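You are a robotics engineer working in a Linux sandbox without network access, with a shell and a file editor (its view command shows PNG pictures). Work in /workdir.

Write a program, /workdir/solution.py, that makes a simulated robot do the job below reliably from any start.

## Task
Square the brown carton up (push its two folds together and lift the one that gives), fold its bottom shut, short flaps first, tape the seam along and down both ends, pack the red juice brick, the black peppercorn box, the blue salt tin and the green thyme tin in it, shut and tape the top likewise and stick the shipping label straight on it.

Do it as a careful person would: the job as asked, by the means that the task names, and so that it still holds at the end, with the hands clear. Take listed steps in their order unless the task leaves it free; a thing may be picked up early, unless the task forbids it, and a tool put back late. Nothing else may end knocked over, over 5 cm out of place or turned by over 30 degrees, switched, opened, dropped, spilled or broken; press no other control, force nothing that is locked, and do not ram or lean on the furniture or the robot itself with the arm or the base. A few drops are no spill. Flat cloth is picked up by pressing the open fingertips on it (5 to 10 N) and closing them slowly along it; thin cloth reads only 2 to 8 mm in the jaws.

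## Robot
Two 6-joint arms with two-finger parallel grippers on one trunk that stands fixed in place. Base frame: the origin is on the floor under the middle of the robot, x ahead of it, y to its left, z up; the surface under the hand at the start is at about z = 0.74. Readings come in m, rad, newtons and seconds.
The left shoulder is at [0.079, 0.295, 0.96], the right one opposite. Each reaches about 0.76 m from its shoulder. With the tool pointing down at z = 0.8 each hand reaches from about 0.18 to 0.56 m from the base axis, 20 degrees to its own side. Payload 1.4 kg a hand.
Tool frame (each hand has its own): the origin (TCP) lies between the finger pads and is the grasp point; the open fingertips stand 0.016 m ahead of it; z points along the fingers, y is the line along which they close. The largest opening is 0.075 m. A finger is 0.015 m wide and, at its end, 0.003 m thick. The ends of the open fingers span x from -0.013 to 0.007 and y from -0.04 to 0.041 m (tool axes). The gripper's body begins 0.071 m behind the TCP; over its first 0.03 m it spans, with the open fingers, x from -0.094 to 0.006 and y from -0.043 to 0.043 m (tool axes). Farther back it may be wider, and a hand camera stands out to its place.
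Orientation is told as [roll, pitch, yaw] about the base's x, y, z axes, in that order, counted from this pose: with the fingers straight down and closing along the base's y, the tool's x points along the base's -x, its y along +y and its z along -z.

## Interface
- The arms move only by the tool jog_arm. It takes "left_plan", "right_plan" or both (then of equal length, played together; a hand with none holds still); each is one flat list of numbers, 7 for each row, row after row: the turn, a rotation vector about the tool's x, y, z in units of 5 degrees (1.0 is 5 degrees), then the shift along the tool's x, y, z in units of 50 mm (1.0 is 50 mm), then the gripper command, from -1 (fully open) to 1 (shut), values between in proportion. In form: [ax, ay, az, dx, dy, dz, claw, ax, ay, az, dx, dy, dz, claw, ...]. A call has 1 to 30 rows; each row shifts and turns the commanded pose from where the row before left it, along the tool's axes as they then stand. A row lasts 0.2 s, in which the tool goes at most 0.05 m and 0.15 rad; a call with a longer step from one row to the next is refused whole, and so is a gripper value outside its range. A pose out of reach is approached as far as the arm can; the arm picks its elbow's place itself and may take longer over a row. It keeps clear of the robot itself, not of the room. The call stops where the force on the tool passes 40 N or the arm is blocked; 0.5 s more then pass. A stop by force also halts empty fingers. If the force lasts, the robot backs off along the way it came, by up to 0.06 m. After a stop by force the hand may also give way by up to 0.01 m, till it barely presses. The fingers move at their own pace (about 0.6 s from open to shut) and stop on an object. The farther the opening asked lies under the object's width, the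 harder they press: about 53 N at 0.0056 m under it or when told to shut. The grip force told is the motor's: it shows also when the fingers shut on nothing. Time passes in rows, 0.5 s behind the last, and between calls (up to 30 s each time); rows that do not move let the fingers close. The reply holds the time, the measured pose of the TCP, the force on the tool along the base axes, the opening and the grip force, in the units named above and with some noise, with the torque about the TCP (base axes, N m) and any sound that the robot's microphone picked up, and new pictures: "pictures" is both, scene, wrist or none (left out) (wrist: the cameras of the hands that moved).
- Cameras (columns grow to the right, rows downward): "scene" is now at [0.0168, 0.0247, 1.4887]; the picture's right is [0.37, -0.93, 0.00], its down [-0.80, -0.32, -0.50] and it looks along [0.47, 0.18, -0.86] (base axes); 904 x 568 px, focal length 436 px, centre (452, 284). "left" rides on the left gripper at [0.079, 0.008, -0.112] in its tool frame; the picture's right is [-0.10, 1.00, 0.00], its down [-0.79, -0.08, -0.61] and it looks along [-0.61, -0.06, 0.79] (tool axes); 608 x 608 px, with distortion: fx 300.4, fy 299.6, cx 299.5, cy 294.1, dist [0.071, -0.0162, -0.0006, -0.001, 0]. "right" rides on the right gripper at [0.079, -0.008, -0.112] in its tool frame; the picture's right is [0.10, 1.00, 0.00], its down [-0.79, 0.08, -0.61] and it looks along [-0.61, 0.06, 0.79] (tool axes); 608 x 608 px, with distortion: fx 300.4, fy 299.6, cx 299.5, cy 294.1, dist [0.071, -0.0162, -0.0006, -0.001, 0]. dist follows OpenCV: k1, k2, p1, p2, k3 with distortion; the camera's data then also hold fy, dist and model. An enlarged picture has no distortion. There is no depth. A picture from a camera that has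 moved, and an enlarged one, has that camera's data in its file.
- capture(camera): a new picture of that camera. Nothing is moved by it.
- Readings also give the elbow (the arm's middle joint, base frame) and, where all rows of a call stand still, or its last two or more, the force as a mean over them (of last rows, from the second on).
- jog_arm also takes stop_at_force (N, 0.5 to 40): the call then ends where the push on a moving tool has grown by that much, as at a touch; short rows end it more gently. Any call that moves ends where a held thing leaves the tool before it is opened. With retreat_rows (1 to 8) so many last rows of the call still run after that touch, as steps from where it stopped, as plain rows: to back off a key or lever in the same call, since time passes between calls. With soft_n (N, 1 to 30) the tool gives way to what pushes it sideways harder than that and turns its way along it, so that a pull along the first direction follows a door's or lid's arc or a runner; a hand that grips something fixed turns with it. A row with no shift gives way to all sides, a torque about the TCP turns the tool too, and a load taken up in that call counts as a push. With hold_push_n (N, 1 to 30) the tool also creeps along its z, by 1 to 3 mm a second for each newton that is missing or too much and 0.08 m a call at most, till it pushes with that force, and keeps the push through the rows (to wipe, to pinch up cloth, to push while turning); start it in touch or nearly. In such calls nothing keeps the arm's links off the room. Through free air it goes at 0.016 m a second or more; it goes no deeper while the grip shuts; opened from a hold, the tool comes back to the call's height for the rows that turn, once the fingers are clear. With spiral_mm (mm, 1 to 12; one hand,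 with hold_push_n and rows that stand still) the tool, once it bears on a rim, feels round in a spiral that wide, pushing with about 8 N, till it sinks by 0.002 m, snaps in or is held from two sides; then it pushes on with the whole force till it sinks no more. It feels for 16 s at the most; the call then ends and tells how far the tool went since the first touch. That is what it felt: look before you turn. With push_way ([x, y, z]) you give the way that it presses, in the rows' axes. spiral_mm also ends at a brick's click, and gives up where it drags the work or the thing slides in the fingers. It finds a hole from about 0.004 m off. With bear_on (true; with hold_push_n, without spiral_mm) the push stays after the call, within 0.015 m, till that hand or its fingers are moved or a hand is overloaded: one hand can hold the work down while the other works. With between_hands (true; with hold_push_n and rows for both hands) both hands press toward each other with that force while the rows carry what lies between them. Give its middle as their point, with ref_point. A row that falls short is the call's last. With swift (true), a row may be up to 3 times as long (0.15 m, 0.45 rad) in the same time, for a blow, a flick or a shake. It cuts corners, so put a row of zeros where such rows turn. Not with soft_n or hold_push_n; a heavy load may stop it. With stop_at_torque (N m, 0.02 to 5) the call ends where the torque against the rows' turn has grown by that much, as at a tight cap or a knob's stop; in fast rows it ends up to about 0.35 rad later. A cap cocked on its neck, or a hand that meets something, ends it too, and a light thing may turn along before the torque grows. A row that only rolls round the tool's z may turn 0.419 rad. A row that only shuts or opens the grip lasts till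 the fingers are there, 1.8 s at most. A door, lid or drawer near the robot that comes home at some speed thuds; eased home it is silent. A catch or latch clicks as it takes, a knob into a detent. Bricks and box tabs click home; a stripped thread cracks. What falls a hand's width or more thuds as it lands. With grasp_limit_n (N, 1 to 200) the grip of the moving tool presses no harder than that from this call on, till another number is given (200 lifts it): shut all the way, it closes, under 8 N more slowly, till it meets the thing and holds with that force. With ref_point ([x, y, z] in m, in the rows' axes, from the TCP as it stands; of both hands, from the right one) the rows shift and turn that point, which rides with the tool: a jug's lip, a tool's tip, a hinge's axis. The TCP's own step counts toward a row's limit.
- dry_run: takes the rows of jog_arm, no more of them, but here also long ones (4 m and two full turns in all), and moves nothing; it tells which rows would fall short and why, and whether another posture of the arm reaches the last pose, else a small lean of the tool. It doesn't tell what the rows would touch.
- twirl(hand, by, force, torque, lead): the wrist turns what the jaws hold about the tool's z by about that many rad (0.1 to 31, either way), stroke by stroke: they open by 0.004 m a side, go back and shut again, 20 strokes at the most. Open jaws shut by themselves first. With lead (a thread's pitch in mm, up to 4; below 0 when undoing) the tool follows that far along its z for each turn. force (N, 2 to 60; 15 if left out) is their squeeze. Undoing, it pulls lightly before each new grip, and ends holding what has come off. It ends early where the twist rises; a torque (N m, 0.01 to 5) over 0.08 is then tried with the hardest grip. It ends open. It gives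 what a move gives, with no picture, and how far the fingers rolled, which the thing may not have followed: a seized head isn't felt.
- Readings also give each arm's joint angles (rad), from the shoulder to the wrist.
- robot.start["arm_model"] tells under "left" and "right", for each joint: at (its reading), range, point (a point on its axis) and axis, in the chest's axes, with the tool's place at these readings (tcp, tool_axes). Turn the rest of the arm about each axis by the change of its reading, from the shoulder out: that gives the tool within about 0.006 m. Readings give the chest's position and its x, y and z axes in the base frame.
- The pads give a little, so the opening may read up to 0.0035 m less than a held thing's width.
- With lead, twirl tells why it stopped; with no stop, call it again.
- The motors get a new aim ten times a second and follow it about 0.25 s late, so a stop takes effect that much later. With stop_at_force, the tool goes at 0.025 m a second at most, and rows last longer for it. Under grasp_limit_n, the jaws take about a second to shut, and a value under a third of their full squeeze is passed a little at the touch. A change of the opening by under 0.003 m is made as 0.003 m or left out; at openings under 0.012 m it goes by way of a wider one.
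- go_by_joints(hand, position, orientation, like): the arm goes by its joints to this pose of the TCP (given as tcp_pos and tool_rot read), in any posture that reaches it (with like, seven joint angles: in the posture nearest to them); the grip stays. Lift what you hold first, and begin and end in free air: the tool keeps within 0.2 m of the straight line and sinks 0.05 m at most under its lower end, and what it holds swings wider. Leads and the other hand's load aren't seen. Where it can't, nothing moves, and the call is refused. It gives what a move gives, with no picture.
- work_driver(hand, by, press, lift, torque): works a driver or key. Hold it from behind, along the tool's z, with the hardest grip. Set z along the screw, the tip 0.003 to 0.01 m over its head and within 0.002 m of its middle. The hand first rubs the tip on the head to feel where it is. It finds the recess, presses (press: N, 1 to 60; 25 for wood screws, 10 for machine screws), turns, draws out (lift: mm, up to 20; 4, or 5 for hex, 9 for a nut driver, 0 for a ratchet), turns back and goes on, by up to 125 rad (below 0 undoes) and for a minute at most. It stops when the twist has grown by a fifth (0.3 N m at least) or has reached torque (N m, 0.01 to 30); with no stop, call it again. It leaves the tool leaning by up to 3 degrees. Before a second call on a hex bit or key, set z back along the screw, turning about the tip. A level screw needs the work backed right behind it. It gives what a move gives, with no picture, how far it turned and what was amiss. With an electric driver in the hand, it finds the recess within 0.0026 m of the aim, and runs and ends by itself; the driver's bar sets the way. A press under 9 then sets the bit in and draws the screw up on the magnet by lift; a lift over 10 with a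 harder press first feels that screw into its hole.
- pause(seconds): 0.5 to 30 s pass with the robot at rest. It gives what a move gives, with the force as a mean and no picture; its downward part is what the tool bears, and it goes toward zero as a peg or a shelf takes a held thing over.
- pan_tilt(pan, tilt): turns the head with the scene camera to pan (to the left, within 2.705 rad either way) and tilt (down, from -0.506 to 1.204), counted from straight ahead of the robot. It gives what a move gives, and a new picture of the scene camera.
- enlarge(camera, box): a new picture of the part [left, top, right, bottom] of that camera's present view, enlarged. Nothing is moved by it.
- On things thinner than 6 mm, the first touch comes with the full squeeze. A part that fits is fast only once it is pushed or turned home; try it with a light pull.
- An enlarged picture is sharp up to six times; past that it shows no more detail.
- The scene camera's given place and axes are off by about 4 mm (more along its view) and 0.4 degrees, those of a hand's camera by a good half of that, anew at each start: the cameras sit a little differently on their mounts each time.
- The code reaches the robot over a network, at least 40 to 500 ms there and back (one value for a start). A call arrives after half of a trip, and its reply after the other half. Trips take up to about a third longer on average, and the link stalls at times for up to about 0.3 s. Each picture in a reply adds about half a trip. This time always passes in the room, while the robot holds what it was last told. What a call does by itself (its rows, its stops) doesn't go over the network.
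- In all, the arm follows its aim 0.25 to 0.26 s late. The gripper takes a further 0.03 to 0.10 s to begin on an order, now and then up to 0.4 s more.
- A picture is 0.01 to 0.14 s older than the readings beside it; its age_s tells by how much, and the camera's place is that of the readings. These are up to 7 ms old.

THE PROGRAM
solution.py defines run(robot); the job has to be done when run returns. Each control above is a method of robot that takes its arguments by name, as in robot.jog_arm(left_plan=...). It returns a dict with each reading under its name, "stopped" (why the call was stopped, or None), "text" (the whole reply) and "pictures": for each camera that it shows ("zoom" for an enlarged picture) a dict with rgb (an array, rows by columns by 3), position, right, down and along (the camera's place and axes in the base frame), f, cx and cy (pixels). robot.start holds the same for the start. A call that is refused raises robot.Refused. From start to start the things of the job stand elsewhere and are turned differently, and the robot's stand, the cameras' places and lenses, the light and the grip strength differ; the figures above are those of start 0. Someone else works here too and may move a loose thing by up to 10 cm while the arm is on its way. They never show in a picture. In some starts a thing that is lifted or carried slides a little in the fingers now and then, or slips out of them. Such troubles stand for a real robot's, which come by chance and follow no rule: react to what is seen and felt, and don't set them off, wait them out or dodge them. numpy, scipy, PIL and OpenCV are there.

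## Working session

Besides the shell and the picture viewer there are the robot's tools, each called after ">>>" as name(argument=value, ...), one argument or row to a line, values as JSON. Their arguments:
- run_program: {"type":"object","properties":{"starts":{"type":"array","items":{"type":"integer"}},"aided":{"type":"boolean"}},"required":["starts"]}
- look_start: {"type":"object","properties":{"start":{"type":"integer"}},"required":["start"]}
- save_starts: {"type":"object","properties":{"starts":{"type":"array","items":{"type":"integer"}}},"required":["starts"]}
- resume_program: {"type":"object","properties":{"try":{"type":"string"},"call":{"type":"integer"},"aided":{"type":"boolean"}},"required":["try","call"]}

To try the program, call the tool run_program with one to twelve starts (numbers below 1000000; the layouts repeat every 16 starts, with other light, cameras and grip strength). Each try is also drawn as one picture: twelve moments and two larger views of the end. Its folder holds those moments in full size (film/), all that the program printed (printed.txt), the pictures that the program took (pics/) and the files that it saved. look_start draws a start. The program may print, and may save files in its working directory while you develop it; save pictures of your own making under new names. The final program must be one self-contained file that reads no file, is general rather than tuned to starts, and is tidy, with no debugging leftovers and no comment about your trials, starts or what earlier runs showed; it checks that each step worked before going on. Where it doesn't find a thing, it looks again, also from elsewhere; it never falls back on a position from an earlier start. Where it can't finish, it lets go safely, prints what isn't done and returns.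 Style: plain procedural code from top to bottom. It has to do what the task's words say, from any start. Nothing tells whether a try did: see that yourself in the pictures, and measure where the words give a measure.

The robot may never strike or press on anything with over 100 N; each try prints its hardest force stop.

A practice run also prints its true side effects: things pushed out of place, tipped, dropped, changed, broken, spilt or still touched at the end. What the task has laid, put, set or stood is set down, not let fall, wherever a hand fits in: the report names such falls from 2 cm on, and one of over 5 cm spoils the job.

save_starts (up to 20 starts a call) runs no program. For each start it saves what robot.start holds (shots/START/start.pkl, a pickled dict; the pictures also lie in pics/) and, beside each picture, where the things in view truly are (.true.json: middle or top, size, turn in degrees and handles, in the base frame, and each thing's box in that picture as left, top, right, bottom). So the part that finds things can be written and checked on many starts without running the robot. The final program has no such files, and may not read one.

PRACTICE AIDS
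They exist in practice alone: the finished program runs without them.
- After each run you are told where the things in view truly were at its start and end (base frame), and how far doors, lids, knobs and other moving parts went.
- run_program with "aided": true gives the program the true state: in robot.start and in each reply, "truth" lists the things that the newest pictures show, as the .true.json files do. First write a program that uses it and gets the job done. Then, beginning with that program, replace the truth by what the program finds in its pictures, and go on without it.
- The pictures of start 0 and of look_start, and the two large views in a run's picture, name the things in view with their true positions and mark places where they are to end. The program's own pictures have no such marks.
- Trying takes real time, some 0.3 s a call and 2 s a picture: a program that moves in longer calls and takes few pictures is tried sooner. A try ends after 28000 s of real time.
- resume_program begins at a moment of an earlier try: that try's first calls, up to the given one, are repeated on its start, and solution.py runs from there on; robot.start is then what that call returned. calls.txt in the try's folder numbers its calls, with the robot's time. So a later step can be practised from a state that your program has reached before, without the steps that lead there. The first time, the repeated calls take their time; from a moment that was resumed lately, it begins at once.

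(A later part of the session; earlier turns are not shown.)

```bash
cd /workdir && for s in 194 200 201 210 216 217 232 233; do echo "== $s"; grep -n -E "^(BEGIN|TROUBLE|FAILED|UNREACH|DONE)|^  (item|feeder|opening spot|spot|gun|shove)" runs/120_start$s/log.txt | cut -c1-150 | awk '/shove label/{n++; next} {if(n){printf "   (%d feeder shoves)\n", n; n=0}; print}'; done
```

```text
== 194
1:BEGIN finding the things 0 0
64:BEGIN making room 95 151
72:  feeder [0.027 0.027 0.   ] opening [ 0.44 -0.13] 8
   (2 feeder shoves)
135:  item red juice brick right [ 0.419 -0.03 ] [ 0.328 -0.533] (0, 0.5, 0) 0.88
165:  item blue salt tin right [ 0.503 -0.12 ] [ 0.277 -0.763] (0, 0.5, 0) 1
198:  item green thyme tin right [ 0.651 -0.038] [-0.008 -0.518] (40, 0.5, 0) 0.5
231:  item black peppercorn box right [ 0.574 -0.088] [ 0.064 -0.588] (-24, 0.5, 14) 0.4
259:  gun spot [ 0.163 -0.557] -43 0.6 ready -67.9
261:BEGIN squaring the carton up 209 376
267:  opening spot [ 0.44 -0.13] 8 0.99
471:BEGIN standing it bottom up 326 610
529:BEGIN folding the bottom 354 684
733:BEGIN taping the bottom 457 861
745:  gun spot [ 0.218 -0.46 ] 60 1 ready 1.0
877:TROUBLE the tape has torn
1082:BEGIN turning the carton over 621 1117
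1197:BEGIN packing 676 1240
1451:BEGIN folding the top 830 1494
1670:BEGIN taping the top 938 1679
1675:TROUBLE the hands cannot reach that
1895:BEGIN putting the gun back 1038 1838
1921:BEGIN putting the feeder back 1059 1872
1924:  spot [ 0.421 -0.197  0.795]
1949:BEGIN sticking the label on 1071 1893
1966:TROUBLE stopped in row 6 (left hand): the force on the tool passed its limit at 40 N (the readings are from after the stop); the commanded pose i
2019:TROUBLE the label has stayed on its feeder
2060:TROUBLE the label has stayed on its feeder
2073:TROUBLE the label has stayed on its feeder
2081:FAILED sticking the label on the label has stayed on its feeder
== 200
1:BEGIN finding the things 0 0
75:BEGIN making room 111 156
472:  feeder [ 0.028 -0.4    0.   ] opening [ 0.42  -0.055] 24
487:  item red juice brick right [ 0.415 -0.086] [ 0.205 -0.692] (-8, 0.5, 0) 0.88
497:TROUBLE the red juice brick is not in the hand
518:  item red juice brick right [ 0.46  -0.006] [ 0.169 -0.728] (28, -1, 0) 0.68
550:  item blue salt tin right [ 0.528 -0.018] [ 0.293 -0.78 ] (22, 0.5, 0) 1
   (2 feeder shoves)
624:TROUBLE stopped in row 5 (right hand): the arm was blocked (hand on something outside); the commanded pose is now the measured one
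   (1 feeder shoves)
684:TROUBLE stopped in row 5 (right hand): the arm was blocked (hand on something outside); the commanded pose is now the measured one
   (2 feeder shoves)
798:  item green thyme tin right [ 0.365 -0.004] [ 0.186 -0.568] (0, 0.5, 0) 0.93
826:  item black peppercorn box left [0.419 0.149] [0.272 0.015] (0, 0.5, 0) 0.3
859:  item black peppercorn box left [0.277 0.011] [0.413 0.157] (0, 0.5, 0) 0.33
883:  gun spot [-0.012 -0.554] -32 0.9 ready 0.9
909:BEGIN squaring the carton up 378 612
915:  opening spot [ 0.44  -0.055] 24 0.79
1107:TROUBLE stopped in row 2 (left hand): the arm was blocked (hand on something outside); the commanded pose is now the measured one
1124:TROUBLE out of reach
1125:TROUBLE route [-1.07  0.64  1.81  0.72 -0.04  0.82] [ 0.3  -0.75  1.5   1.25  0.    0.  ] [-0.0158  0.0461] {'arm': ((-0.016), 0), 'self': ((0.01
1126:TROUBLE no free way for the left hand
1146:  opening spot [ 0.44  -0.055] 24 0.47
1349:BEGIN standing it bottom up 586 959
1363:  item black peppercorn box left [0.416 0.152] [ 0.255 -0.144] (8, 0.5, 0) 1
1411:BEGIN folding the bottom 619 1045
1624:BEGIN taping the bottom 725 1211
1840:BEGIN turning the carton over 824 1359
1847:  shove carton left [-0.013 -0.027  0.   ] 1.0
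1953:BEGIN packing 878 1481
1957:TROUBLE the hands cannot reach that
2211:BEGIN folding the top 1034 1716
2430:BEGIN taping the top 1142 1886
2627:BEGIN putting the gun back 1231 2030
2653:BEGIN putting the feeder back 1253 2064
2655:  spot [0.429 0.048 0.795]
   (9 feeder shoves)
2958:BEGIN sticking the label on 1424 2331
2964:TROUBLE the hands cannot reach that
2981:TROUBLE the hands cannot reach that
3004:TROUBLE the hands cannot reach that
3011:TROUBLE the hands cannot reach that
3014:FAILED sticking the label on the hands cannot reach that
== 201
1:BEGIN finding the things 0 0
71:BEGIN making room 105 149
467:  feeder [ 0.028 -0.4    0.   ] opening [ 0.42  -0.055] 24
481:  item green thyme tin right [ 0.431 -0.234] [ 0.17  -0.727] (0, 0.5, 0) 1
   (2 feeder shoves)
554:TROUBLE stopped in row 5 (right hand): the arm was blocked (hand on something outside); the commanded pose is now the measured one
   (1 feeder shoves)
615:TROUBLE stopped in row 5 (right hand): the arm was blocked (hand on something outside); the commanded pose is now the measured one
   (2 feeder shoves)
730:  item red juice brick right [0.53  0.055] [ 0.276 -0.762] (40, 0.5, 0) 1
763:  item blue salt tin right [0.408 0.167] [ 0.187 -0.568] (32, 0.5, 0) 0.68
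792:  item black peppercorn box left [0.285 0.013] [0.414 0.158] (0, 0.5, 0) 0.33
821:  gun spot [ 0.022 -0.535] -36 0.4 ready -0.9
823:BEGIN squaring the carton up 311 500
829:  opening spot [ 0.42  -0.055] 24 0.98
1344:TROUBLE out of reach
1345:TROUBLE the robot refuses: it found no way there; nothing moved
1355:TROUBLE out of reach
1368:TROUBLE out of reach
1372:TROUBLE out of reach
1389:FAILED squaring the carton up out of reach
== 210
1:BEGIN finding the things 0 0
62:BEGIN making room 92 135
70:  feeder [0.027 0.027 0.   ] opening [ 0.44 -0.13] 8
   (5 feeder shoves)
202:  item red juice brick right [ 0.42  -0.032] [ 0.33  -0.536] (0, 0.5, 0) 0.93
232:  item blue salt tin right [ 0.503 -0.121] [ 0.278 -0.766] (0, 0.5, 0) 1
265:  item green thyme tin right [ 0.651 -0.039] [ 0.065 -0.59 ] (40, 0.5, 0) 0.5
297:  item black peppercorn box left [ 0.575 -0.09 ] [0.522 0.119] (40, -1, 0) 0.4
321:  gun spot [ 0.164 -0.559] -44 0.6 ready -68.1
323:BEGIN squaring the carton up 243 415
334:  opening spot [ 0.44 -0.13] 8 0.99
510:TROUBLE the walls do not give
523:  opening spot [ 0.44  -0.105] 8 1
667:BEGIN standing it bottom up 430 758
725:BEGIN folding the bottom 458 828
934:BEGIN taping the bottom 565 1007
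946:  gun spot [ 0.108 -0.484] 15 0.44 ready 0.9
1052:TROUBLE the tape does not take
1081:  gun spot [ 0.108 -0.484] 15 0.47 ready 0.9
1187:TROUBLE the tape does not take
1217:  gun spot [ 0.126 -0.497] 3 0.26 ready 0.9
1417:BEGIN turning the carton over 819 1450
1531:BEGIN packing 876 1579
1645:  item red juice brick right [ 0.329 -0.532] [ 0.136 -0.625] (-8, 0.5, 0) 0.38
1717:  shove black peppercorn box left [ 0.039 -0.01   0.   ] 1.0
1741:  item black peppercorn box left [0.564 0.103] [ 0.223 -0.183] (40, -1, -14) 0.01
1772:TROUBLE out of reach
1832:  item black peppercorn box right [ 0.221 -0.179] [ 0.295 -0.607] (-24, -1, -14) -0.04
1833:TROUBLE there is no free spot for the black peppercorn box
1845:  item black peppercorn box right [ 0.221 -0.179] [ 0.295 -0.607] (-24, -1, -14) -0.04
1846:TROUBLE there is no free spot for the black peppercorn box
1857:  item black peppercorn box right [ 0.221 -0.179] [ 0.295 -0.607] (-24, -1, -14) -0.04
1858:TROUBLE there is no free spot for the black peppercorn box
1869:  item black peppercorn box right [ 0.221 -0.179] [ 0.295 -0.607] (-24, -1, -14) -0.04
1870:TROUBLE there is no free spot for the black peppercorn box
1874:TROUBLE there is no free spot for the black peppercorn box
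1894:  item black peppercorn box right [ 0.221 -0.179] [ 0.295 -0.607] (-24, -1, -14) -0.05
1895:TROUBLE there is no free spot for the black peppercorn box
1907:  item black peppercorn box right [ 0.221 -0.179] [ 0.295 -0.607] (-24, -1, -14) -0.05
1908:TROUBLE there is no free spot for the black peppercorn box
1919:  item black peppercorn box right [ 0.221 -0.179] [ 0.295 -0.607] (-24, -1, -14) -0.05
1920:TROUBLE there is no free spot for the black peppercorn box
1931:  item black peppercorn box right [ 0.22  -0.179] [ 0.295 -0.607] (-24, -1, -14) -0.06
1932:TROUBLE there is no free spot for the black peppercorn box
1936:TROUBLE there is no free spot for the black peppercorn box
1956:  item black peppercorn box right [ 0.221 -0.179] [ 0.295 -0.607] (-24, -1, -14) -0.05
1957:TROUBLE there is no free spot for the black peppercorn box
1969:  item black peppercorn box right [ 0.22  -0.179] [ 0.295 -0.607] (-24, -1, -14) -0.06
1970:TROUBLE there is no free spot for the black peppercorn box
1981:  item black peppercorn box right [ 0.221 -0.179] [ 0.295 -0.607] (-24, -1, -14) -0.05
1982:TROUBLE there is no free spot for the black peppercorn box
1993:  item black peppercorn box right [ 0.221 -0.179] [ 0.295 -0.607] (-24, -1, -14) -0.05
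1994:TROUBLE there is no free spot for the black peppercorn box
1998:TROUBLE there is no free spot for the black peppercorn box
2006:TROUBLE there is no free spot for the black peppercorn box
2009:FAILED packing there is no free spot for the black peppercorn box
== 216
1:BEGIN finding the things 0 0
73:BEGIN making room 108 161
469:  feeder [ 0.028 -0.4    0.   ] opening [ 0.42  -0.055] 24
484:  item red juice brick right [ 0.415 -0.085] [ 0.206 -0.691] (-8, 0.5, 0) 0.89
513:  item blue salt tin right [ 0.529 -0.017] [ 0.295 -0.779] (22, 0.5, 0) 1
   (2 feeder shoves)
585:TROUBLE stopped in row 5 (right hand): the arm was blocked (hand on something outside); the commanded pose is now the measured one
   (1 feeder shoves)
644:TROUBLE stopped in row 5 (right hand): the arm was blocked (hand on something outside); the commanded pose is now the measured one
   (2 feeder shoves)
763:  item green thyme tin right [ 0.366 -0.004] [ 0.206 -0.798] (0, 0.5, 0) 0.5
795:  item black peppercorn box left [0.42 0.15] [0.273 0.016] (0, 0.5, 0) 0.3
828:  item black peppercorn box right [0.278 0.013] [ 0.346 -0.408] (0, 0.5, 0) 0.3
840:TROUBLE out of reach
865:  item black peppercorn box right [0.278 0.013] [ 0.346 -0.408] (0, 0.5, 0) 0.3
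874:TROUBLE out of reach
898:  item black peppercorn box right [0.278 0.013] [ 0.346 -0.408] (0, 0.5, 0) 0.3
907:TROUBLE out of reach
933:  item black peppercorn box right [0.278 0.013] [ 0.346 -0.408] (0, 0.5, 0) 0.3
942:TROUBLE out of reach
959:TROUBLE out of reach
962:FAILED making room out of reach
== 217
1:BEGIN finding the things 0 0
72:BEGIN making room 106 166
496:  feeder [ 0.028 -0.4    0.   ] opening [ 0.42  -0.055] 24
510:  item green thyme tin right [ 0.43  -0.235] [ 0.186 -0.639] (0, 0.5, 0) 1
   (2 feeder shoves)
583:TROUBLE stopped in row 5 (right hand): the arm was blocked; the commanded pose is now the measured one
   (1 feeder shoves)
633:TROUBLE stopped in row 2 (right hand): the arm was blocked (hand on something outside); the commanded pose is now the measured one
   (1 feeder shoves)
688:TROUBLE stopped in row 5 (right hand): the arm was blocked (hand on something outside); the commanded pose is now the measured one
   (1 feeder shoves)
747:TROUBLE stopped in row 5 (right hand): the arm was blocked (hand on something outside); the commanded pose is now the measured one
   (1 feeder shoves)
827:  item red juice brick right [0.529 0.054] [ 0.274 -0.763] (40, 0.5, 0) 1
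857:  item blue salt tin right [0.407 0.166] [ 0.15  -0.533] (32, 0.5, 0) 0.96
889:  item black peppercorn box right [0.284 0.012] [ 0.186 -0.745] (0, 0.5, 0) 0.46
917:  gun spot [ 0.018 -0.591] -42 1 ready 1.0
919:BEGIN squaring the carton up 357 636
925:  opening spot [ 0.42  -0.055] 24 1
1159:BEGIN standing it bottom up 487 906
1190:BEGIN folding the bottom 501 960
1397:BEGIN taping the bottom 605 1148
1594:BEGIN turning the carton over 692 1301
1601:  shove carton left [-0.014 -0.026  0.   ] 1.0
1705:BEGIN packing 741 1427
1709:TROUBLE the hands cannot reach that
1727:TROUBLE out of reach
1856:  item red juice brick right [ 0.275 -0.766] [ 0.327 -0.356] (22, 0.5, 0) 1.0
1927:UNREACHABLE right [-1.2968  1.2602  0.3521  1.5457 -0.0053  0.0432] -0.010741615481343558
2024:BEGIN folding the top 931 1745
2378:BEGIN taping the top 1115 2073
2535:TROUBLE out of reach
2554:TROUBLE out of reach
2559:TROUBLE out of reach
2570:TROUBLE out of reach
2574:TROUBLE out of reach
2575:FAILED taping the top out of reach
== 232
1:BEGIN finding the things 0 0
72:BEGIN making room 107 151
469:  feeder [ 0.028 -0.4    0.   ] opening [ 0.42  -0.055] 24
484:  item red juice brick right [ 0.415 -0.086] [ 0.185 -0.709] (-8, 0.5, 0) 1
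516:  item blue salt tin right [ 0.528 -0.017] [ 0.256 -0.815] (22, 0.5, 0) 1
   (21 feeder shoves)
1154:TROUBLE the label's feeder does not slide
1157:FAILED making room the label's feeder does not slide
== 233
1:BEGIN finding the things 0 0
71:BEGIN making room 105 155
523:  feeder [ 0.028 -0.35   0.   ] opening [ 0.42  -0.005] 32
537:  item green thyme tin right [ 0.429 -0.232] [ 0.15  -0.531] (0, 0.5, 0) 1
   (2 feeder shoves)
613:TROUBLE stopped in row 5 (right hand): the arm was blocked (hand on something outside); the commanded pose is now the measured one
   (3 feeder shoves)
763:  item red juice brick right [0.528 0.057] [ 0.274 -0.76 ] (40, 0.5, 0) 1
767:TROUBLE the red juice brick does not lie as it did
787:  item red juice brick right [0.528 0.057] [ 0.274 -0.76 ] (40, 0.5, 0) 1
820:  item blue salt tin right [0.407 0.168] [ 0.608 -0.282] (32, 0.5, 0) 1
848:  item black peppercorn box right [0.284 0.014] [ 0.186 -0.672] (0, 0.5, 0) 1
862:TROUBLE stopped in row 6 (right hand): the held thing left the tool; the commanded pose is now the measured one
899:  item black peppercorn box right [ 0.358 -0.036] [ 0.186 -0.672] (0, 0.5, 0) 1
923:  gun spot [-0.013 -0.552] -32 0.77 ready 0.8
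949:BEGIN squaring the carton up 386 665
955:  opening spot [ 0.42  -0.005] 32 0.78
1187:BEGIN standing it bottom up 516 921
1218:BEGIN folding the bottom 530 976
1422:BEGIN taping the bottom 633 1144
1613:BEGIN turning the carton over 718 1280
1620:  shove carton right [-0.046  0.02   0.   ] 0.4
1724:BEGIN packing 771 1414
1728:TROUBLE the hands cannot reach that
1738:TROUBLE the hands cannot reach that
1748:TROUBLE the hands cannot reach that
1758:TROUBLE the hands cannot reach that
1765:TROUBLE the hands cannot reach that
1770:FAILED packing the hands cannot reach that
```

```bash
cd /workdir && cat src/a_arm.py
```

```text
import itertools
import re
import cv2
import numpy as np
from scipy.spatial.transform import Rotation
HANDS = ('left', 'right')
OTHER = {'left': 'right', 'right': 'left'}
TABLE = 0.74
D = np.pi / 180
S = {}
class Failed(Exception): pass
def V(*a): return np.array(a, float)
X, Y, Z = np.eye(3)
DOWN = np.diag([-1., 1., -1.])
def norm(v): return np.linalg.norm(v, axis=-1)
def unit(v): return np.asarray(v, float) / norm(v)[..., None]
def expm(w): return cv2.Rodrigues(np.asarray(w, float))[0]
def logm(R): return Rotation.from_matrix(R).as_rotvec()
def rx(a): return expm(X * a)
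def ry(a): return expm(Y * a)
def rz(a): return expm(Z * a)
def wrap(a): return (a + np.pi) % (2 * np.pi) - np.pi
def heading(v): return np.arctan2(v[1], v[0])
def level(a): return V(np.cos(a), np.sin(a), 0)
def axes(z, x):
    z = unit(z); x = unit(np.asarray(x, float) - np.dot(x, z) * z)
    return np.column_stack([x, np.cross(z, x), z])
def frame(R, p):
    T = np.eye(4); T[:3, :3] = R; T[:3, 3] = p
    return T
def inv(T): return frame(T[:3, :3].T, -T[:3, :3].T @ T[:3, 3])
def at(T, *p): return np.asarray(p[0] if len(p) == 1 else p, float) @ T[:3, :3].T + T[:3, 3]
def shifted(T, d): return frame(T[:3, :3], T[:3, 3] + d)
def between(a, b, t): return frame(a[:3, :3] @ expm(logm(a[:3, :3].T @ b[:3, :3]) * t), a[:3, 3] + (b[:3, 3] - a[:3, 3]) * t)
# ---- the arms; a pose is the frame of the fingertips
BASE = {'left': V(0.06, 0.3, 0.96), 'right': V(0.06, -0.3, 0.96)}
UPPER, FORE, FORE_BEND, LINK = 0.264, np.hypot(0.245, 0.06), np.arctan2(0.06, 0.245), 0.074
TCP = V(0, 0, -0.016)
WRIST = V(-0.044, 0, -0.1823)
LOW = V(-2.58, -1.535, 0.035, -1.535, -1.535, -2.059)
HIGH = V(2.58, 2.059, 3.054, 1.535, 1.535, 2.059)
STIFF = V(80, 80, 80, 10, 10, 10)
SAG = 0.12
S['fix'] = {h: np.zeros(24) for h in HANDS}
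def dot(a, b): return np.sum(a * b, -1)
def ideal_joints(hand, T):
    T = np.asarray(T); x, z = T[..., :3, 0], T[..., :3, 2]
    w = T[..., :3, 3] + T[..., :3, :3] @ WRIST - BASE[hand]
    turn = np.arctan2(w[..., 1], w[..., 0])
    out = np.stack([np.cos(turn), np.sin(turn), 0 * turn], -1)
    swing = np.arcsin(np.clip(dot(z, np.cross(Z, out)), -1, 1))
    dip = np.arctan2(-z[..., 2], dot(z, out))
    r, h = dot(w, out) - 0.02 - LINK * np.cos(dip), w[..., 2] + LINK * np.sin(dip)
    d = np.hypot(r, h)
    bend = np.arccos(np.clip((d * d - UPPER ** 2 - FORE ** 2) / (2 * UPPER * FORE), -1, 1))
    shoulder = np.arctan2(r, h) - np.arctan2(FORE * np.sin(bend), UPPER + FORE * np.cos(bend))
    x0 = -np.sin(dip)[..., None] * out - np.cos(dip)[..., None] * Z
    q = np.stack([turn, shoulder, bend + FORE_BEND, wrap(dip + np.pi / 2 - shoulder - bend - FORE_BEND), swing, np.arctan2(dot(np.cross(x0, x), z), dot(x0, x))], -1)
    return q, d
def ideal_links(hand, q):
    q = np.asarray(q, float)[..., None]; c, s = np.cos, np.sin
    out = c(q[..., 0, :]) * X + s(q[..., 0, :]) * Y
    lean = lambda a: s(a) * out + c(a) * Z
    a = q[..., 1, :] + q[..., 2, :]; b = a + q[..., 3, :]
    shoulder = BASE[hand] + 0.02 * out
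    elbow = shoulder + UPPER * lean(q[..., 1, :])
    f = elbow + FORE * lean(a - FORE_BEND); w = f + LINK * lean(b)
    z = lean(b) * c(q[..., 4, :]) + np.cross(Z, out) * s(q[..., 4, :]); x0 = lean(b + np.pi / 2)
    x = x0 * c(q[..., 5, :]) + np.cross(z, x0) * s(q[..., 5, :])
    T = np.zeros(q.shape[:-2] + (4, 4)); T[..., 3, 3] = 1
    T[..., :3, :3] = np.stack([x, np.cross(z, x), z], -1); T[..., :3, 3] = w - T[..., :3, :3] @ WRIST
    balls = [shoulder + (elbow - shoulder) * t for t in (0.5, 0.75, 1)] + [f - t * lean(a) for t in (0.22, 0.16, 0.11, 0.055, 0)] + [w - 0.062 * x0, (w + f) / 2 - 0.03 * x0]
    return T, np.stack(balls, -2)
ARM_RADII = V(0.06, 0.06, 0.05, 0.08, 0.045, 0.042, 0.04, 0.044, 0.04, 0.034)
def nudge(x): return frame(expm(x[:3]), x[3:])
def slack(q, fix):
    """How far the joints truly stand from their readings: a fixed part and the sag under the arm's weight."""
    a = q[..., 1] + q[..., 2]; b = a + q[..., 3]
    wrist = 1.1 * np.sin(b); elbow = wrist + 4.4 * np.sin(a - FORE_BEND)
    load = np.stack([0 * a, elbow + 7.8 * np.sin(q[..., 1]), elbow, wrist, 0.43 * np.cos(b) * np.sin(q[..., 4]), 0 * a], -1)
    return fix[:6] + (SAG + fix[6:12]) * load / STIFF
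def seat(hand, fix): return shifted(nudge(fix[12:18]), BASE[hand] - expm(fix[12:15]) @ BASE[hand])
def links(hand, q, fix=None):
    """True poses for joint readings, and the middles of the balls that cover the arm."""
    fix = S['fix'][hand] if fix is None else fix; q = np.asarray(q, float)
    T, arm = ideal_links(hand, q + slack(q, fix)); B = seat(hand, fix)
    return B @ T, at(B, arm)
def fk(hand, q): return links(hand, q)[0]
def ik(hand, T):
    """Joint readings for true poses, and how far (rad) they keep from the arm's limits."""
    q, d = ideal_joints(hand, inv(seat(hand, S['fix'][hand])) @ np.asarray(T)); q = q - slack(q - slack(q, S['fix'][hand]), S['fix'][hand])
    return q, np.minimum(np.minimum(q - LOW, HIGH - q).min(-1), (UPPER + FORE - d) * 10)
FINGER = np.array([(0.002, 0.001, -0.003, 0.003), (-0.008, 0.001, -0.003, 0.003), (0.001, 0.002, -0.016, 0.004), (-0.014, 0.002, -0.016, 0.004), (0, 0.003, -0.031, 0.005), (-0.022, 0.003, -0.031, 0.005),
                   (-0.002, 0.007, -0.051, 0.008), (-0.02, 0.007, -0.051, 0.008), (-0.038, 0.007, -0.051, 0.008), (-0.058, 0.009, -0.066, 0.01), (-0.006, 0.014, -0.076, 0.014), (-0.04, 0.014, -0.076, 0.014), (-0.078, 0.012, -0.079, 0.013)])
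PALM = np.array([(-0.044, 0, -0.182, 0.033), (-0.044, 0, -0.146, 0.031), (0.085, 0, -0.138, 0.02), (0.055, 0, -0.143, 0.013), (0.033, 0, -0.145, 0.012), (0.01, 0, -0.147, 0.012)]
                + [(x, y, -0.103, 0.017) for x in (-0.078, -0.044, -0.01) for y in (-0.028, 0, 0.028)])
def hand_balls(width, held=None):
    one = FINGER + V(0, width / 2, 0, 0)
    return np.vstack([np.stack([one, one * V(1, -1, 1, 1)], 1).reshape(-1, 4), PALM] + ([] if held is None else [held]))
def balls(hand, q, width=None, fix=None):
    T, arm = links(hand, q, fix)
    b = hand_balls(S['width'][hand] if width is None else width, S['held'][hand] if fix is None else None)
    return np.concatenate([b[:, :3] @ np.swapaxes(T[..., :3, :3], -1, -2) + T[..., None, :3, 3], arm], -2), np.r_[b[:, 3], ARM_RADII]
def carry(hand, T, b): S['held'][hand] = None if b is None else np.column_stack([at(T, b[:, :3]), b[:, 3]])
def box(T, *size): return T, V(*size) / 2
def box_gap(b, P):
    d = np.abs((P - b[0][..., None, :3, 3]) @ b[0][..., :3, :3]) - b[1]
    return norm(np.maximum(d, 0)) + np.minimum(d.max(-1), 0)
# The robot keeps its arms out of this box, as they stand by their readings.
BODY = box(frame(np.eye(3), (0, 0, 0.8)), 0.318, 0.876, 0.19)
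AS_READ = np.r_[np.zeros(6), np.full(6, -SAG), np.zeros(12)]
def off_body(hand, q, width=None):
    P, r = balls(hand, q, width, AS_READ)
    return (box_gap(BODY, P) - r).min(-1)
def gap(hand, q, width=None, touch=(), skip=(), tips=16, other=None, carton=None):
    """The least room (m) round the arm. The fingertips may touch the things in touch; those in skip don't count."""
    P, r = balls(hand, q, width); least = np.full(P.shape[:-2], 1.0)
    for name, boxes in {**S['things'], **({'carton': carton} if carton else {})}.items():
        if name in skip: continue
        k = tips if name in touch else 0
        for b in boxes: least = np.minimum(least, (box_gap(b, P[..., k:, :]) - r[k:]).min(-1))
    if 'arm' not in skip:
        O, o = balls(OTHER[hand], np.reshape([joints(OTHER[hand]), S['aim'][OTHER[hand]]] if other is None else other, (-1, 6))); O, o = O.reshape(-1, 3), np.tile(o, len(O))
        d2 = dot(P, P)[..., None] + dot(O, O) - 2 * P @ O.T
        least = np.minimum(least, (np.sqrt(np.maximum(d2, 0)) - r[:, None] - o).min((-1, -2)) - S['apart'])
    n = len(r) - len(ARM_RADII)
    own = norm(P[..., :n, None, :] - P[..., None, n:n + 3, :]) - r[:n, None] - 0.05; shoulders = norm(P[..., :n, None, :] - np.array(list(BASE.values()))) - r[:n, None] - 0.068
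    return np.min([least, own.min((-1, -2)), shoulders.min((-1, -2)), off_body(hand, q, width)], 0)
def jacobian(hand, q, point=V(0, 0, 0)):
    T = fk(hand, q + 1e-4 * np.vstack([np.zeros(6), np.eye(6)]))
    p = T[:, :3, 3] + T[:, :3, :3] @ point
    return np.hstack([p[1:] - p[0], logm(T[1:, :3, :3] @ T[0, :3, :3].T)]).T / 1e-4
def give(hand, q, force, point=V(0, 0, 0)):
    """How far the soft joints yield while the hand pushes with this force, short of where the robot deems the arm blocked."""
    J = jacobian(hand, q, point)[:3]; yielded = J.T @ force / STIFF
    return yielded * min(1, 0.1 / (norm(J @ yielded) + 1e-9))
def droop(hand, Q):
    """How far the joints yield under what the hand holds."""
    return np.array([give(hand, q, *S['load'][hand]) if S['load'][hand] else 0 * q for q in Q])
def felt(hand, point=V(0, 0, 0)):
    q = joints(hand)
    return np.linalg.lstsq(jacobian(hand, q, point)[:3].T / STIFF[:, None], S['aim'][hand] - q, rcond=None)[0]
# ---- calls
def reading(hand):
    r = S['last']; R = Rotation.from_euler('xyz', r[hand + '_tool_rot']).as_matrix() @ DOWN
    return frame(R, r[hand + '_tcp_pos'] - R @ TCP)
def pose(hand): return fk(hand, joints(hand))
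def tip(hand): return pose(hand)[:3, 3]
def joints(hand): return ideal_joints(hand, reading(hand))[0]
def opening(hand): return S['last'][hand + '_opening']
def begin(robot):
    S.update(robot=robot, last=robot.start, n=0, apart=0.005, missed=[], busy=[], heard='', adrift=set(), held={h: None for h in HANDS}, load={h: None for h in HANDS}, taken={h: None for h in HANDS}, rng=np.random.default_rng(0), head=np.zeros(6), at={}, kind={}, taped=np.zeros(2, bool))
    S['mount'] = {h: inv(reading(h)) @ camera_frame(robot.start['pictures'][h]) for h in HANDS if h in robot.start['pictures']}; S['size'] = 904, 568
    S['aim'], S['sent'] = [{h: joints(h) for h in HANDS} for _ in range(2)]
    S['width'] = {h: min(opening(h), 0.075) for h in HANDS}
    S['things'] = {'table': [box(frame(np.eye(3), (0.5, 0, TABLE - 0.1)), 3, 3, 0.2)], 'plate': [box(frame(np.eye(3), (0, 0, 0.87)), 0.314, 0.82, 0.05)],
                   'mast': [box(frame(np.eye(3), (-0.04, 0, 1.25)), 0.08, 0.08, 0.7)]}
def call(name, **kw):
    S['n'] += 1  # dev
    try: r = getattr(S['robot'], name)(**kw)
    except S['robot'].Refused as error: raise Failed('the robot refuses: %s' % error)
    if 'left_tcp_pos' in r: S['last'] = r
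    S['heard'] += ' '.join(re.findall('heard:(.*)', r['text']))
    truth()  # dev
    return r
def note(hand, sent): S['sent'][hand] = sent; S['aim'][hand] = sent - droop(hand, [sent - droop(hand, [sent])[0]])[0]
def play(ways, speed=0.24, widths=None, rest=0, **kw):
    """Send the arms' aims through lists of joint angles of equal length."""
    S['width'].update(widths or {})
    ways = {h: np.vstack([S['sent'][h], np.clip(w + droop(h, w), LOW + V(0, 0, 0.4, 0, 0, 0) + 0.02, HIGH - 0.02)]) for h, w in ways.items()}
    n = len(next(iter(ways.values()))); fine = np.linspace(0, n - 1, 8 * n - 7)
    along = lambda w, t: np.stack([np.interp(t, np.arange(n), c) for c in w.T], -1)
    cost = np.full(len(fine) - 1, 1e-6)
    for h, w in ways.items():
        Q = along(w, fine); T = fk(h, Q)
        turn = norm(logm(np.swapaxes(T[:-1, :3, :3], 1, 2) @ T[1:, :3, :3]))
        cost = np.max([cost, norm(np.diff(T[:, :3, 3] + T[:, :3, :3] @ TCP, axis=0)) / 0.2 / speed, turn / min(0.14, speed * 1.2), np.abs(np.diff(Q, axis=0)).max(1) / 0.2], 0)
    total = np.r_[0, np.cumsum(cost)]
    times = np.r_[np.interp(np.linspace(0, total[-1], int(np.ceil(total[-1] * 1.03)) + 1), total, fine), [n - 1] * rest]
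    ways = {h: along(w, times) for h, w in ways.items()}
    for i in range(0, len(times) - 1, 30):
        plans = {}
        for h, w in ways.items():
            T = ideal_links(h, w[i:i + 31])[0] @ frame(np.eye(3), TCP); step = np.linalg.inv(T[:-1]) @ T[1:]
            claw = np.full(len(step), np.clip(1 - S['width'][h] / 0.0375, -1, 1))
            plans[h + '_plan'] = np.column_stack([logm(step[:, :3, :3]) / (5 * D), step[:, :3, 3] / 0.05, claw]).ravel().tolist()
        r = call('jog_arm', **plans, **kw)
        for h, w in ways.items(): note(h, w[i:i + 31][-1])
        extra = [l for l in r['text'].split('\n') if not l.startswith(('t:', 'left_', 'right_', 'chest', 'head', 'stops so far', 'left joints', 'right joints'))]  # dev
        P('#%d t=%.1f' % (S['n'], r['t']), ' | '.join('%s p=%s F=%s o=%.4f' % (h[0], tip(h), np.round(felt(h), 1), opening(h)) for h in ways), *extra)  # dev
        if r['stopped'] or 'out of reach' in r['text']:
            P('!!', r['stopped'], *[(np.round(w[i], 2), np.round(w[min(i + int(re.search(r'row (\d+)', r['stopped'] or r['text'])[1]), len(w) - 1)], 2), np.round(joints(h), 2), r[h + '_joint angles']) for h, w in ways.items() if r['stopped']])  # dev
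            bearing = {h: [S['aim'][h]] for h in HANDS if h not in ways and norm(felt(h)) > 3}
            row = min(i + int(re.search(r'row (\d+)', r['stopped'] or r['text'])[1]), len(times) - 1)
            for h in HANDS if r['stopped'] else ways: note(h, joints(h) if r['stopped'] else ways[h][row - ("robot's body" in r['text'])]); S['adrift'].add(h)
            P('   ft', *[S['last'][h + '_ft_force'] for h in HANDS])  # dev
            if 'left the tool' in r['text'] and all(S['held'][h] is None for h in ways):
                if bearing: play(bearing)
                return play({h: w[row:] for h, w in ways.items()}, speed, **kw)
            short = re.search(r'short by ([\d.]+) m and ([\d.]+) rad', r['text'])
            if r['stopped'] or not short or float(short[1]) > 0.01 or float(short[2]) > 0.15:
                S['apart'] += 0.008 * ('other arm' in r['text'])
                raise Failed(r['stopped'] or 'out of reach')
            return play({h: w[row + 1:] for h, w in ways.items()}, speed, **kw) if row + 1 < len(times) else r
    return r
def line(hand, poses, start=None, step=0.012):
    """Joint angles along straight lines through the poses."""
    way, a = [], fk(hand, S['aim'][hand]) if start is None else start
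    for b in poses:
        n = int(max(norm(b[:3, 3] - a[:3, 3]) / step, norm(logm(a[:3, :3].T @ b[:3, :3])) / 0.08)) + 1
        way += [between(a, b, (k + 1) / n) for k in range(n)]; a = b
    q, m = ik(hand, way)
    if m.min() < 0: P('UNREACHABLE', hand, q[m.argmin()], m.min())  # dev
    return q
def go(hand, *poses, speed=0.1, width=None, **kw):
    return play({hand: line(hand, poses)}, speed, None if width is None else {hand: width}, **kw)
def jaws(hand, width, **kw): return play({hand: [S['aim'][hand]]}, widths={hand: width}, **kw)
def bear(hand, T, force=0 * Z, point=0 * Z):
    """The aims with which the hand stands at these poses while it pushes with these forces, or with less where the aims would lie in the robot's body."""
    q = ik(hand, np.reshape(T, (-1, 4, 4)))[0]; aims = [a + np.outer(np.linspace(1, 0.4, 7), give(hand, a, f, point)) for a, f in zip(q, np.broadcast_to(force, (len(q), 3)))]
    return [Q[np.minimum(off_body(hand, Q), 0.004).argmax()] for Q in aims]
def push(hand, T, force, speed=0.06, point=0 * Z, **kw): return play({hand: bear(hand, T, force, point)}, speed, **kw)
def servo(hand, T, times=2, speed=0.06, limit=15):
    """Go to a pose, making up for what the joints lag, with no more than this force."""
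    goal = ik(hand, T)[0]; off = S['aim'][hand] - joints(hand)
    for i in range(times):
        if i: off = S['aim'][hand] - goal + 0.9 * (goal - joints(hand))
        force = norm(np.linalg.lstsq(jacobian(hand, goal)[:3].T / STIFF[:, None], off, rcond=None)[0])
        play({hand: [goal + off * min(1, limit / (force + 1e-9))]}, speed)
def route(hand, a, b, room=0.025, **kw):
    """A free way through joint space from a to b; near its ends it may be as tight as they are."""
    ends = gap(hand, np.array([a, b]), **kw); rng = S['rng']
    def free(u, v):
        Q = np.linspace(u, v, int(np.abs(u - v).max() / 0.04) + 2)
        need = np.minimum(room, np.minimum(ends[0] - 0.002 + 0.05 * norm(Q - a), ends[1] - 0.002 + 0.05 * norm(Q - b)))
        return (gap(hand, Q, **kw) >= need).all()
    if free(a, b): return [b]
    trees = [[(a, None)], [(b, None)]]
    def trace(node): return [] if node is None else trace(node[1]) + [node[0]]
    for k in range(1200):
        one, two = trees[k % 2], trees[1 - k % 2]
        goal = np.clip(a + (b - a) * rng.random() + rng.normal(size=6) * rng.choice([0.2, 0.5, 1.0]) + V(0, -0.2, 0, 0, 0, 0), LOW + V(0.1, 0.8, 0.7, 0.1, 0.3, 0.1), HIGH - V(0.1, 0.1, 0.3, 0.1, 0.3, 0.1))
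        near = min(one, key=lambda n: norm(n[0] - goal)); q = near[0] + (goal - near[0]) * min(1, 0.5 / norm(goal - near[0]))
        if not free(near[0], q): continue
        one.append((q, near)); meet = min(two, key=lambda n: norm(n[0] - q))
        if free(q, meet[0]):
            way = trace(one[-1]) + trace(meet)[::-1]; way = way[::-1] if k % 2 else way
            for _ in range(30):
                way = [p for u, v in zip(way, way[1:]) for p in ([u, (u + v) / 2] if len(way) < 6 else [u])] + [b]
                i, j = sorted(rng.choice(len(way), 2, replace=False))
                if j > i + 1 and free(way[i], way[j]): way = way[:i + 1] + way[j:]
            return way[1:]
    if room > 0.005: return route(hand, a, b, room / 2.5, **kw)
    P('TROUBLE route', np.round(a, 2), np.round(b, 2), ends, why(hand, fk(hand, np.array([a, b])), 0.02, **kw), [f.name for f in __import__('traceback').extract_stack()[-5:-2]])  # dev
    raise Failed('no free way for the %s hand' % hand)
def travel(hand, goal, width=None, speed=0.24, **kw):
    q = ik(hand, goal)[0] if np.ndim(goal) == 2 else goal
    wide = max(S['width'][hand], width or 0) if width is None or norm(q - S['aim'][hand]) < 0.8 else width
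    play({hand: route(hand, S['aim'][hand], q, width=wide, **kw)}, speed, None if width is None else {hand: width})
    if hand in S['adrift']: settle(hand, S['sent'][hand]); S['adrift'].remove(hand)
def settle(hand, q):
    """Tell the robot outright where the hand is to stand, as rows only say how it moves."""
    T = ideal_links(hand, q)[0]; turn = Rotation.from_matrix(T[:3, :3] @ DOWN).as_euler('xyz')
    call('go_by_joints', hand=hand, position=at(T, TCP).tolist(), orientation=turn.tolist(), like=list(S['last'][hand + '_joint angles'])); note(hand, q)
    P('sync', hand, np.round(felt(hand), 1), S['last']['t'], S['last']['text'][:150])  # dev
def ways(make, *ranges):
    """The lists of poses that make gives for all settings, and a small price for those that come later in their ranges."""
    index = list(itertools.product(*[range(len(r)) for r in ranges]))
    WHICH.append([[r[i] for r, i in zip(ranges, k)] for k in index])  # dev
    return np.array([make(*[r[i] for r, i in zip(ranges, k)]) for k in index]), np.sum(index, 1) * 3e-4, WHICH[-1]
def pick(hand, T, options, enough=0.02, force=None, **kw):
    """The best of these ways, laid into the frame T, and its room and reach as a share of enough; a force must not bend the wrist too far."""
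    poses = T @ options[0]; q, m = ik(hand, poses)
    score = np.minimum(m.min(1) * 0.1, (1.5 - np.abs(np.diff(q, axis=1)).max((1, 2), initial=0)) * 0.1); ok = score > 0
    if ok.any(): score[ok] = np.minimum(score[ok], gap(hand, q[ok], **kw).min(1))
    if force is not None: score[ok] = np.minimum(score[ok], [0.07 * (0.22 - norm(force @ jacobian(hand, Q[len(Q) // 2])[:3] / STIFF)) for Q in q[ok]])
    score = np.minimum(score, enough) - ~ok; k = (score - options[1]).argmax()
    if not S.get('quiet'): P('  chose', hand, options[2][k], round(score[k], 4), why(hand, poses[k], enough, **kw))  # dev
    return poses[k], score[k] / enough
def aim_axes(lean, toward, camera):
    """Fingers tilted by lean from straight down toward a heading, with the camera on the side of another heading."""
    return expm(level(toward - np.pi / 2) * lean) @ rz(camera + np.pi) @ DOWN
def tool(lean, toward, camera, *p):
    """A pose with the fingers tilted from straight down toward a heading, and the camera so far round from that heading, in degrees."""
    return frame(aim_axes(lean * D, toward * D, (toward + camera) * D), p[0] if len(p) == 1 else p)
def place(x, y, turn): return frame(rz(turn), V(x, y, TABLE))
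CORNERS = np.array(list(itertools.product((-1, 1), repeat=3)), float)
GRID = np.array(list(itertools.product(np.linspace(-1, 1, 7), np.linspace(-1, 1, 5), [0])))
def clearance(boxes, own='carton'):
    """The least room between these boards and the other things."""
    P = np.vstack([at(T, GRID * half) for T, half in boxes])
    others = [b for name, group in S['things'].items() if name != own for b in group[name == 'table':]]
    O = np.vstack([at(T, CORNERS * half) for T, half in others])
    return min([box_gap(b, P).min() for b in others] + [box_gap(b, O).min() for b in boxes])
def inside(P):
    """How far these points keep from the table's edges."""
    return (TOP[1][:2] - np.abs(at(inv(S['at']['table']), P)[..., :2])).min()
def search(rate, choices, prices):
    """The choice with the best rating less its price; a rating is 1 at most."""
    best = -np.inf, None
    quiet = S.get('quiet'); S['quiet'] = True  # dev
    for k in np.argsort(prices):
        if 1 - prices[k] <= best[0]: break
        worst = 1
        for r in rate(choices[k]):
            worst = min(worst, r)
            if worst - prices[k] <= best[0]: break
        else: best = worst - prices[k], choices[k], worst
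    S['quiet'] = quiet  # dev
    if not quiet: P('  search', np.round(best[2], 2), 'price %.2f' % (best[2] - best[0]))  # dev
    return best[1:]
```

```bash
cd /workdir && echo == 201; sed -n 829,860p runs/120_start201/log.txt | grep -v chose | cut -c1-230; echo ...; sed -n 1330,1389p runs/120_start201/log.txt | cut -c1-330; echo == 216; sed -n 826,842p runs/120_start216/log.txt | cut -c1-330
```

```text
== 201
  opening spot [ 0.42  -0.055] 24 0.98
  search 1 price 0.29
  search 1 price 0.89
#314 t=537.8 r p=[ 0.2318 -0.3297  0.7929] F=[ 0.5 -1.  -4.8] o=0.0499
#315 t=542.0 l p=[ 0.2358 -0.0709  0.7957] F=[-0.8 -0.6 -2.2] o=0.0502
#316 t=543.2 r p=[ 0.2311 -0.3289  0.7631] F=[ 0.4 -0.9 -5.1] o=0.0499
#317 t=544.0 r p=[ 0.23   -0.3291  0.7618] F=[ 0.2 -0.4 -2.8] o=0.0499
#318 t=545.2 l p=[ 0.2356 -0.0728  0.765 ] F=[-1.2 -0.7 -3. ] o=0.0502
#319 t=546.1 l p=[ 0.2334 -0.0708  0.76  ] F=[-0.9 -0.4 -1.7] o=0.0502
#320 t=547.3 r p=[ 0.2291 -0.326   0.7531] F=[  0.8  -2.  -12.7] o=0.0499 | l p=[ 0.2347 -0.0708  0.7531] F=[-0.4 -0.4 -6.9] o=0.0502
#321 t=549.9 r p=[ 0.278  -0.2845  0.753 ] F=[ 1.7  2.4 -7.6] o=0.0502 | l p=[ 0.2854 -0.0277  0.7522] F=[ 1.7  2.2 -6.5] o=0.0502
#322 t=550.8 r p=[ 0.2781 -0.2843  0.7529] F=[ 2.1  3.3 -7.6] o=0.0502 | l p=[ 0.2846 -0.0269  0.752 ] F=[ 0.9  3.8 -6.2] o=0.0502
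#323 t=551.6 r p=[ 0.2816 -0.2789  0.7529] F=[ 2.5  3.1 -8.5] o=0.0502 | l p=[ 0.2835 -0.0209  0.7523] F=[ 0.1  3.8 -6.7] o=0.0502
   T dragged ([0.297, -0.135, 0.742], -133.0, 0) 
       l [-0.09   0.067  0.012] [-2.6  2.8 -6.7] r [ 0.09  -0.117  0.013] [-0.4  4.  -8.5]
#324 t=553.3 r p=[ 0.2761 -0.2819  0.7858] F=[-0.4  1.4  4.9] o=0.0499 | l p=[ 0.2807 -0.02    0.7829] F=[1.  0.1 2.6] o=0.0502
#325 t=558.2 l p=[0.2309 0.3531 1.2112] F=[-0.2 -0.6 -0. ] o=0.0502
#326 t=561.6 r p=[ 0.3153 -0.3744  1.1421] F=[-1.3  0.4  1.4] o=0.0499
  shares [0.93]
  == measured 0.93 front wall err [ 1. -1. -0.] K [ 0.247 -0.191  0.746] long axis 47.4 skew 2.1 [[0, 0, 0, 0], [0, 0, 0, 0]]
   T  ([0.297, -0.135, 0.742], -133.0, 0) 
  search 1 price 0.22
...
#489 t=707.9 r p=[ 0.1464 -0.4301  0.9432] F=[ 41.7 169.1 -64.2] o=0.0499 | l p=[0.2544 0.0137 0.7468] F=[-2.8 -0.9  0.9] o=0.0505 left hand out of reach, approached as far as the arm can: row 1 (row 1: the arm would meet the robot's body; short by 0.004 m and 0.017 rad) right hand out of reach, approached as far as the arm can:
!! None
   ft [1.1, -0.1, 3.5] [0.3, 1.0, 1.3]
#490 t=708.7 r p=[ 0.1467 -0.4299  0.9401] F=[ 42.1 171.9 -65.5] o=0.0499 | l p=[0.2544 0.0137 0.7468] F=[-3.  -0.7  0.9] o=0.0505 left hand out of reach, approached as far as the arm can: row 1 (row 1: the arm would meet the robot's body; short by 0.004 m and 0.017 rad) right hand out of reach, approached as far as the arm can:
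!! None
   ft [1.1, -1.0, 1.9] [0.0, 0.0, 2.5]
   T dragged ([0.309, -0.088, 0.742], -120.0, 0) 
       l [-0.087  0.064  0.007] [-2.1 -1.3  0.1] r [-0.033 -0.39   0.2  ] [-20.6 173.3 -64.3]
#491 t=709.7 r p=[ 0.1507 -0.4226  0.9379] F=[ 41.2 168.6 -55.2] o=0.0499 | l p=[0.2518 0.0289 0.7511] F=[-3.4 -2.2 23.3] o=0.0502 right hand out of reach, approached as far as the arm can: row 2 (row 2: joint 4 at its end (1 is at the shoulder); short by 0.01 m and 0.0 rad)
!! None
   ft [0.1, -0.4, -3.7] [-1.0, -3.5, 2.0]
#492 t=710.5 r p=[ 0.1516 -0.4218  0.9373] F=[ 40.  166.  -54.7] o=0.0499 | l p=[0.2537 0.0255 0.7678] F=[-2.4 -1.2 13.5] o=0.0502 right hand out of reach, approached as far as the arm can: row 1 (row 1: joint 4 at its end (1 is at the shoulder); short by 0.013 m and 0.0 rad)
!! None
   ft [3.1, -4.8, -3.1] [-1.0, -2.7, 0.6]
TROUBLE out of reach
TROUBLE the robot refuses: it found no way there; nothing moved
sync left [ 0.1 -0.   0.1] 711.4 t: 711.4
left_tcp_pos: [0.2495, 0.0136, 0.789]
left_tool_rot: [0.007, 0.014, -1.927]
left_ft_force: [1.3, -1.9, -0.6]
left_moment: [0.02, -0.01, -0.06
#495 t=712.6 l p=[0.2535 0.0257 0.7673] F=[-0.  -0.   0.1] o=0.0623
#496 t=713.9 r p=[ 0.1512 -0.4219  0.9375] F=[ 0.1  0.2 -0.5] o=0.0620 right hand out of reach, approached as far as the arm can: row 1 (row 1: joint 4 at its end (1 is at the shoulder); short by 0.019 m and 0.07 rad)
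!! None
   ft [-0.2, 0.4, 0.6] [0.6, -1.9, 1.6]
TROUBLE out of reach
  chose left [1, 0] 0.005 {}
#497 t=715.3 l p=[0.2524 0.0281 0.8205] F=[-0.2 -0.6  3.6] o=0.0623
  chose right [1, 0] -1.0151 {'reach': ((-0.15), 1, [0.4, 0.8, 2.2, 1.7, -0.6, -0.6]), 'plate': ((-0.009), 0), 'self': ((-0.007), 0)}
#498 t=719.6 l p=[0.2309 0.3543 1.2083] F=[-1.2 -0.4  0.5] o=0.0623
sync left [-1.1 -0.7  0.5] 720.4 t: 720.4
left_tcp_pos: [0.2185, 0.349, 1.2329]
left_tool_rot: [0.019, -1.142, 0.278]
left_ft_force: [-0.2, 1.3, -2.2]
left_moment: [0.03, -0.09, -0.07
#500 t=721.2 r p=[ 0.1541 -0.4205  0.9359] F=[ 43.  186.7 -23.9] o=0.0620 right hand out of reach, approached as far as the arm can: row 1 (row 1: joint 4 at its end (1 is at the shoulder); short by 0.031 m and 0.105 rad)
!! None
   ft [0.3, 1.5, -2.4] [-0.9, -3.0, 1.2]
TROUBLE out of reach
#501 t=722.0 r p=[ 0.1572 -0.4191  0.9341] F=[ 40.  180.2 -22.2] o=0.0620 right hand out of reach, approached as far as the arm can: row 1 (row 1: joint 4 at its end (1 is at the shoulder); short by 0.03 m and 0.105 rad)
!! None
   ft [0.3, 1.2, -3.1] [-0.5, -1.7, 1.0]
TROUBLE out of reach
sync right [ 0.3  0.9 -0. ] 722.8 t: 722.8
left_tcp_pos: [0.2184, 0.3489, 1.233]
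left_tool_rot: [0.019, -1.142, 0.278]
left_ft_force: [-1.2, 0.4, -2.2]
left_moment: [0.06, -0.03, -0.08
#503 t=724.1 l p=[0.2307 0.3545 1.2085] F=[ 0.1 -0.1  0. ] o=0.0744
#504 t=724.9 r p=[ 0.1566 -0.4195  0.9345] F=[ 0.1  0.1 -0.6] o=0.0741
  chose right [1, 0] -1.0156 {'reach': ((-0.16), 1, [0.4, 0.8, 2.2, 1.7, -0.6, -0.6]), 'plate': ((-0.008), 0), 'self': ((-0.006), 0)}
#505 t=725.9 l p=[0.235  0.3309 1.2083] F=[-0.9 -0.4  0.5] o=0.0744
#506 t=730.9 r p=[ 0.3146 -0.3785  1.1408] F=[-0.6  1.   2.2] o=0.0741
sync right [0.2 0.4 0.5] 731.7 t: 731.7
left_tcp_pos: [0.2229, 0.326, 1.2327]
left_tool_rot: [0.0, -1.14, 0.159]
left_ft_force: [0.8, 1.5, -2.2]
left_moment: [0.04, -0.04, 0.03]
lef
FAILED squaring the carton up out of reach
== 216
  search 0.3 price 0.14
  chose right [0] 0.0072 {'label': ((0.007), 1)}
  item black peppercorn box right [0.278 0.013] [ 0.346 -0.408] (0, 0.5, 0) 0.3
  chose right [0] 0.008 {}
#322 t=538.2 r p=[0.274  0.0175 0.8387] F=[ 0.3  0.1 -2.5] o=0.0657
  at black 0.80 [0.277 0.014 0.755] 161 err [0 1 0] -0.0
#324 t=539.8 r p=[0.2722 0.0147 0.7929] F=[ 0.1  0.2 -2.4] o=0.0657
#325 t=540.6 r p=[0.2724 0.0151 0.7927] F=[-0.1  0.3 -2.2] o=0.0657
#326 t=541.4 r p=[0.2722 0.015  0.7914] F=[  6.7   2.6 -21.7] o=0.0657 right hand out of reach, approached as far as the arm can: row 1 (row 1: the arm would meet the robot's body; short by 0.01 m and 0.0 rad)
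!! None
   ft [1.2, -0.8, -3.1] [0.8, -0.3, 1.3]
#327 t=542.2 r p=[0.2722 0.015  0.7914] F=[  6.7   2.6 -21.7] o=0.0657 right hand out of reach, approached as far as the arm can: row 1 (row 1: the arm would meet the robot's body; short by 0.011 m and 0.0 rad)
!! None
   ft [0.6, -0.7, -2.1] [0.1, -0.2, 2.5]
TROUBLE out of reach
sync right [-0.   0.1 -0.2] 543.1 t: 543.1
left_tcp_pos: [0.2208, 0.3254, 1.2303]
```

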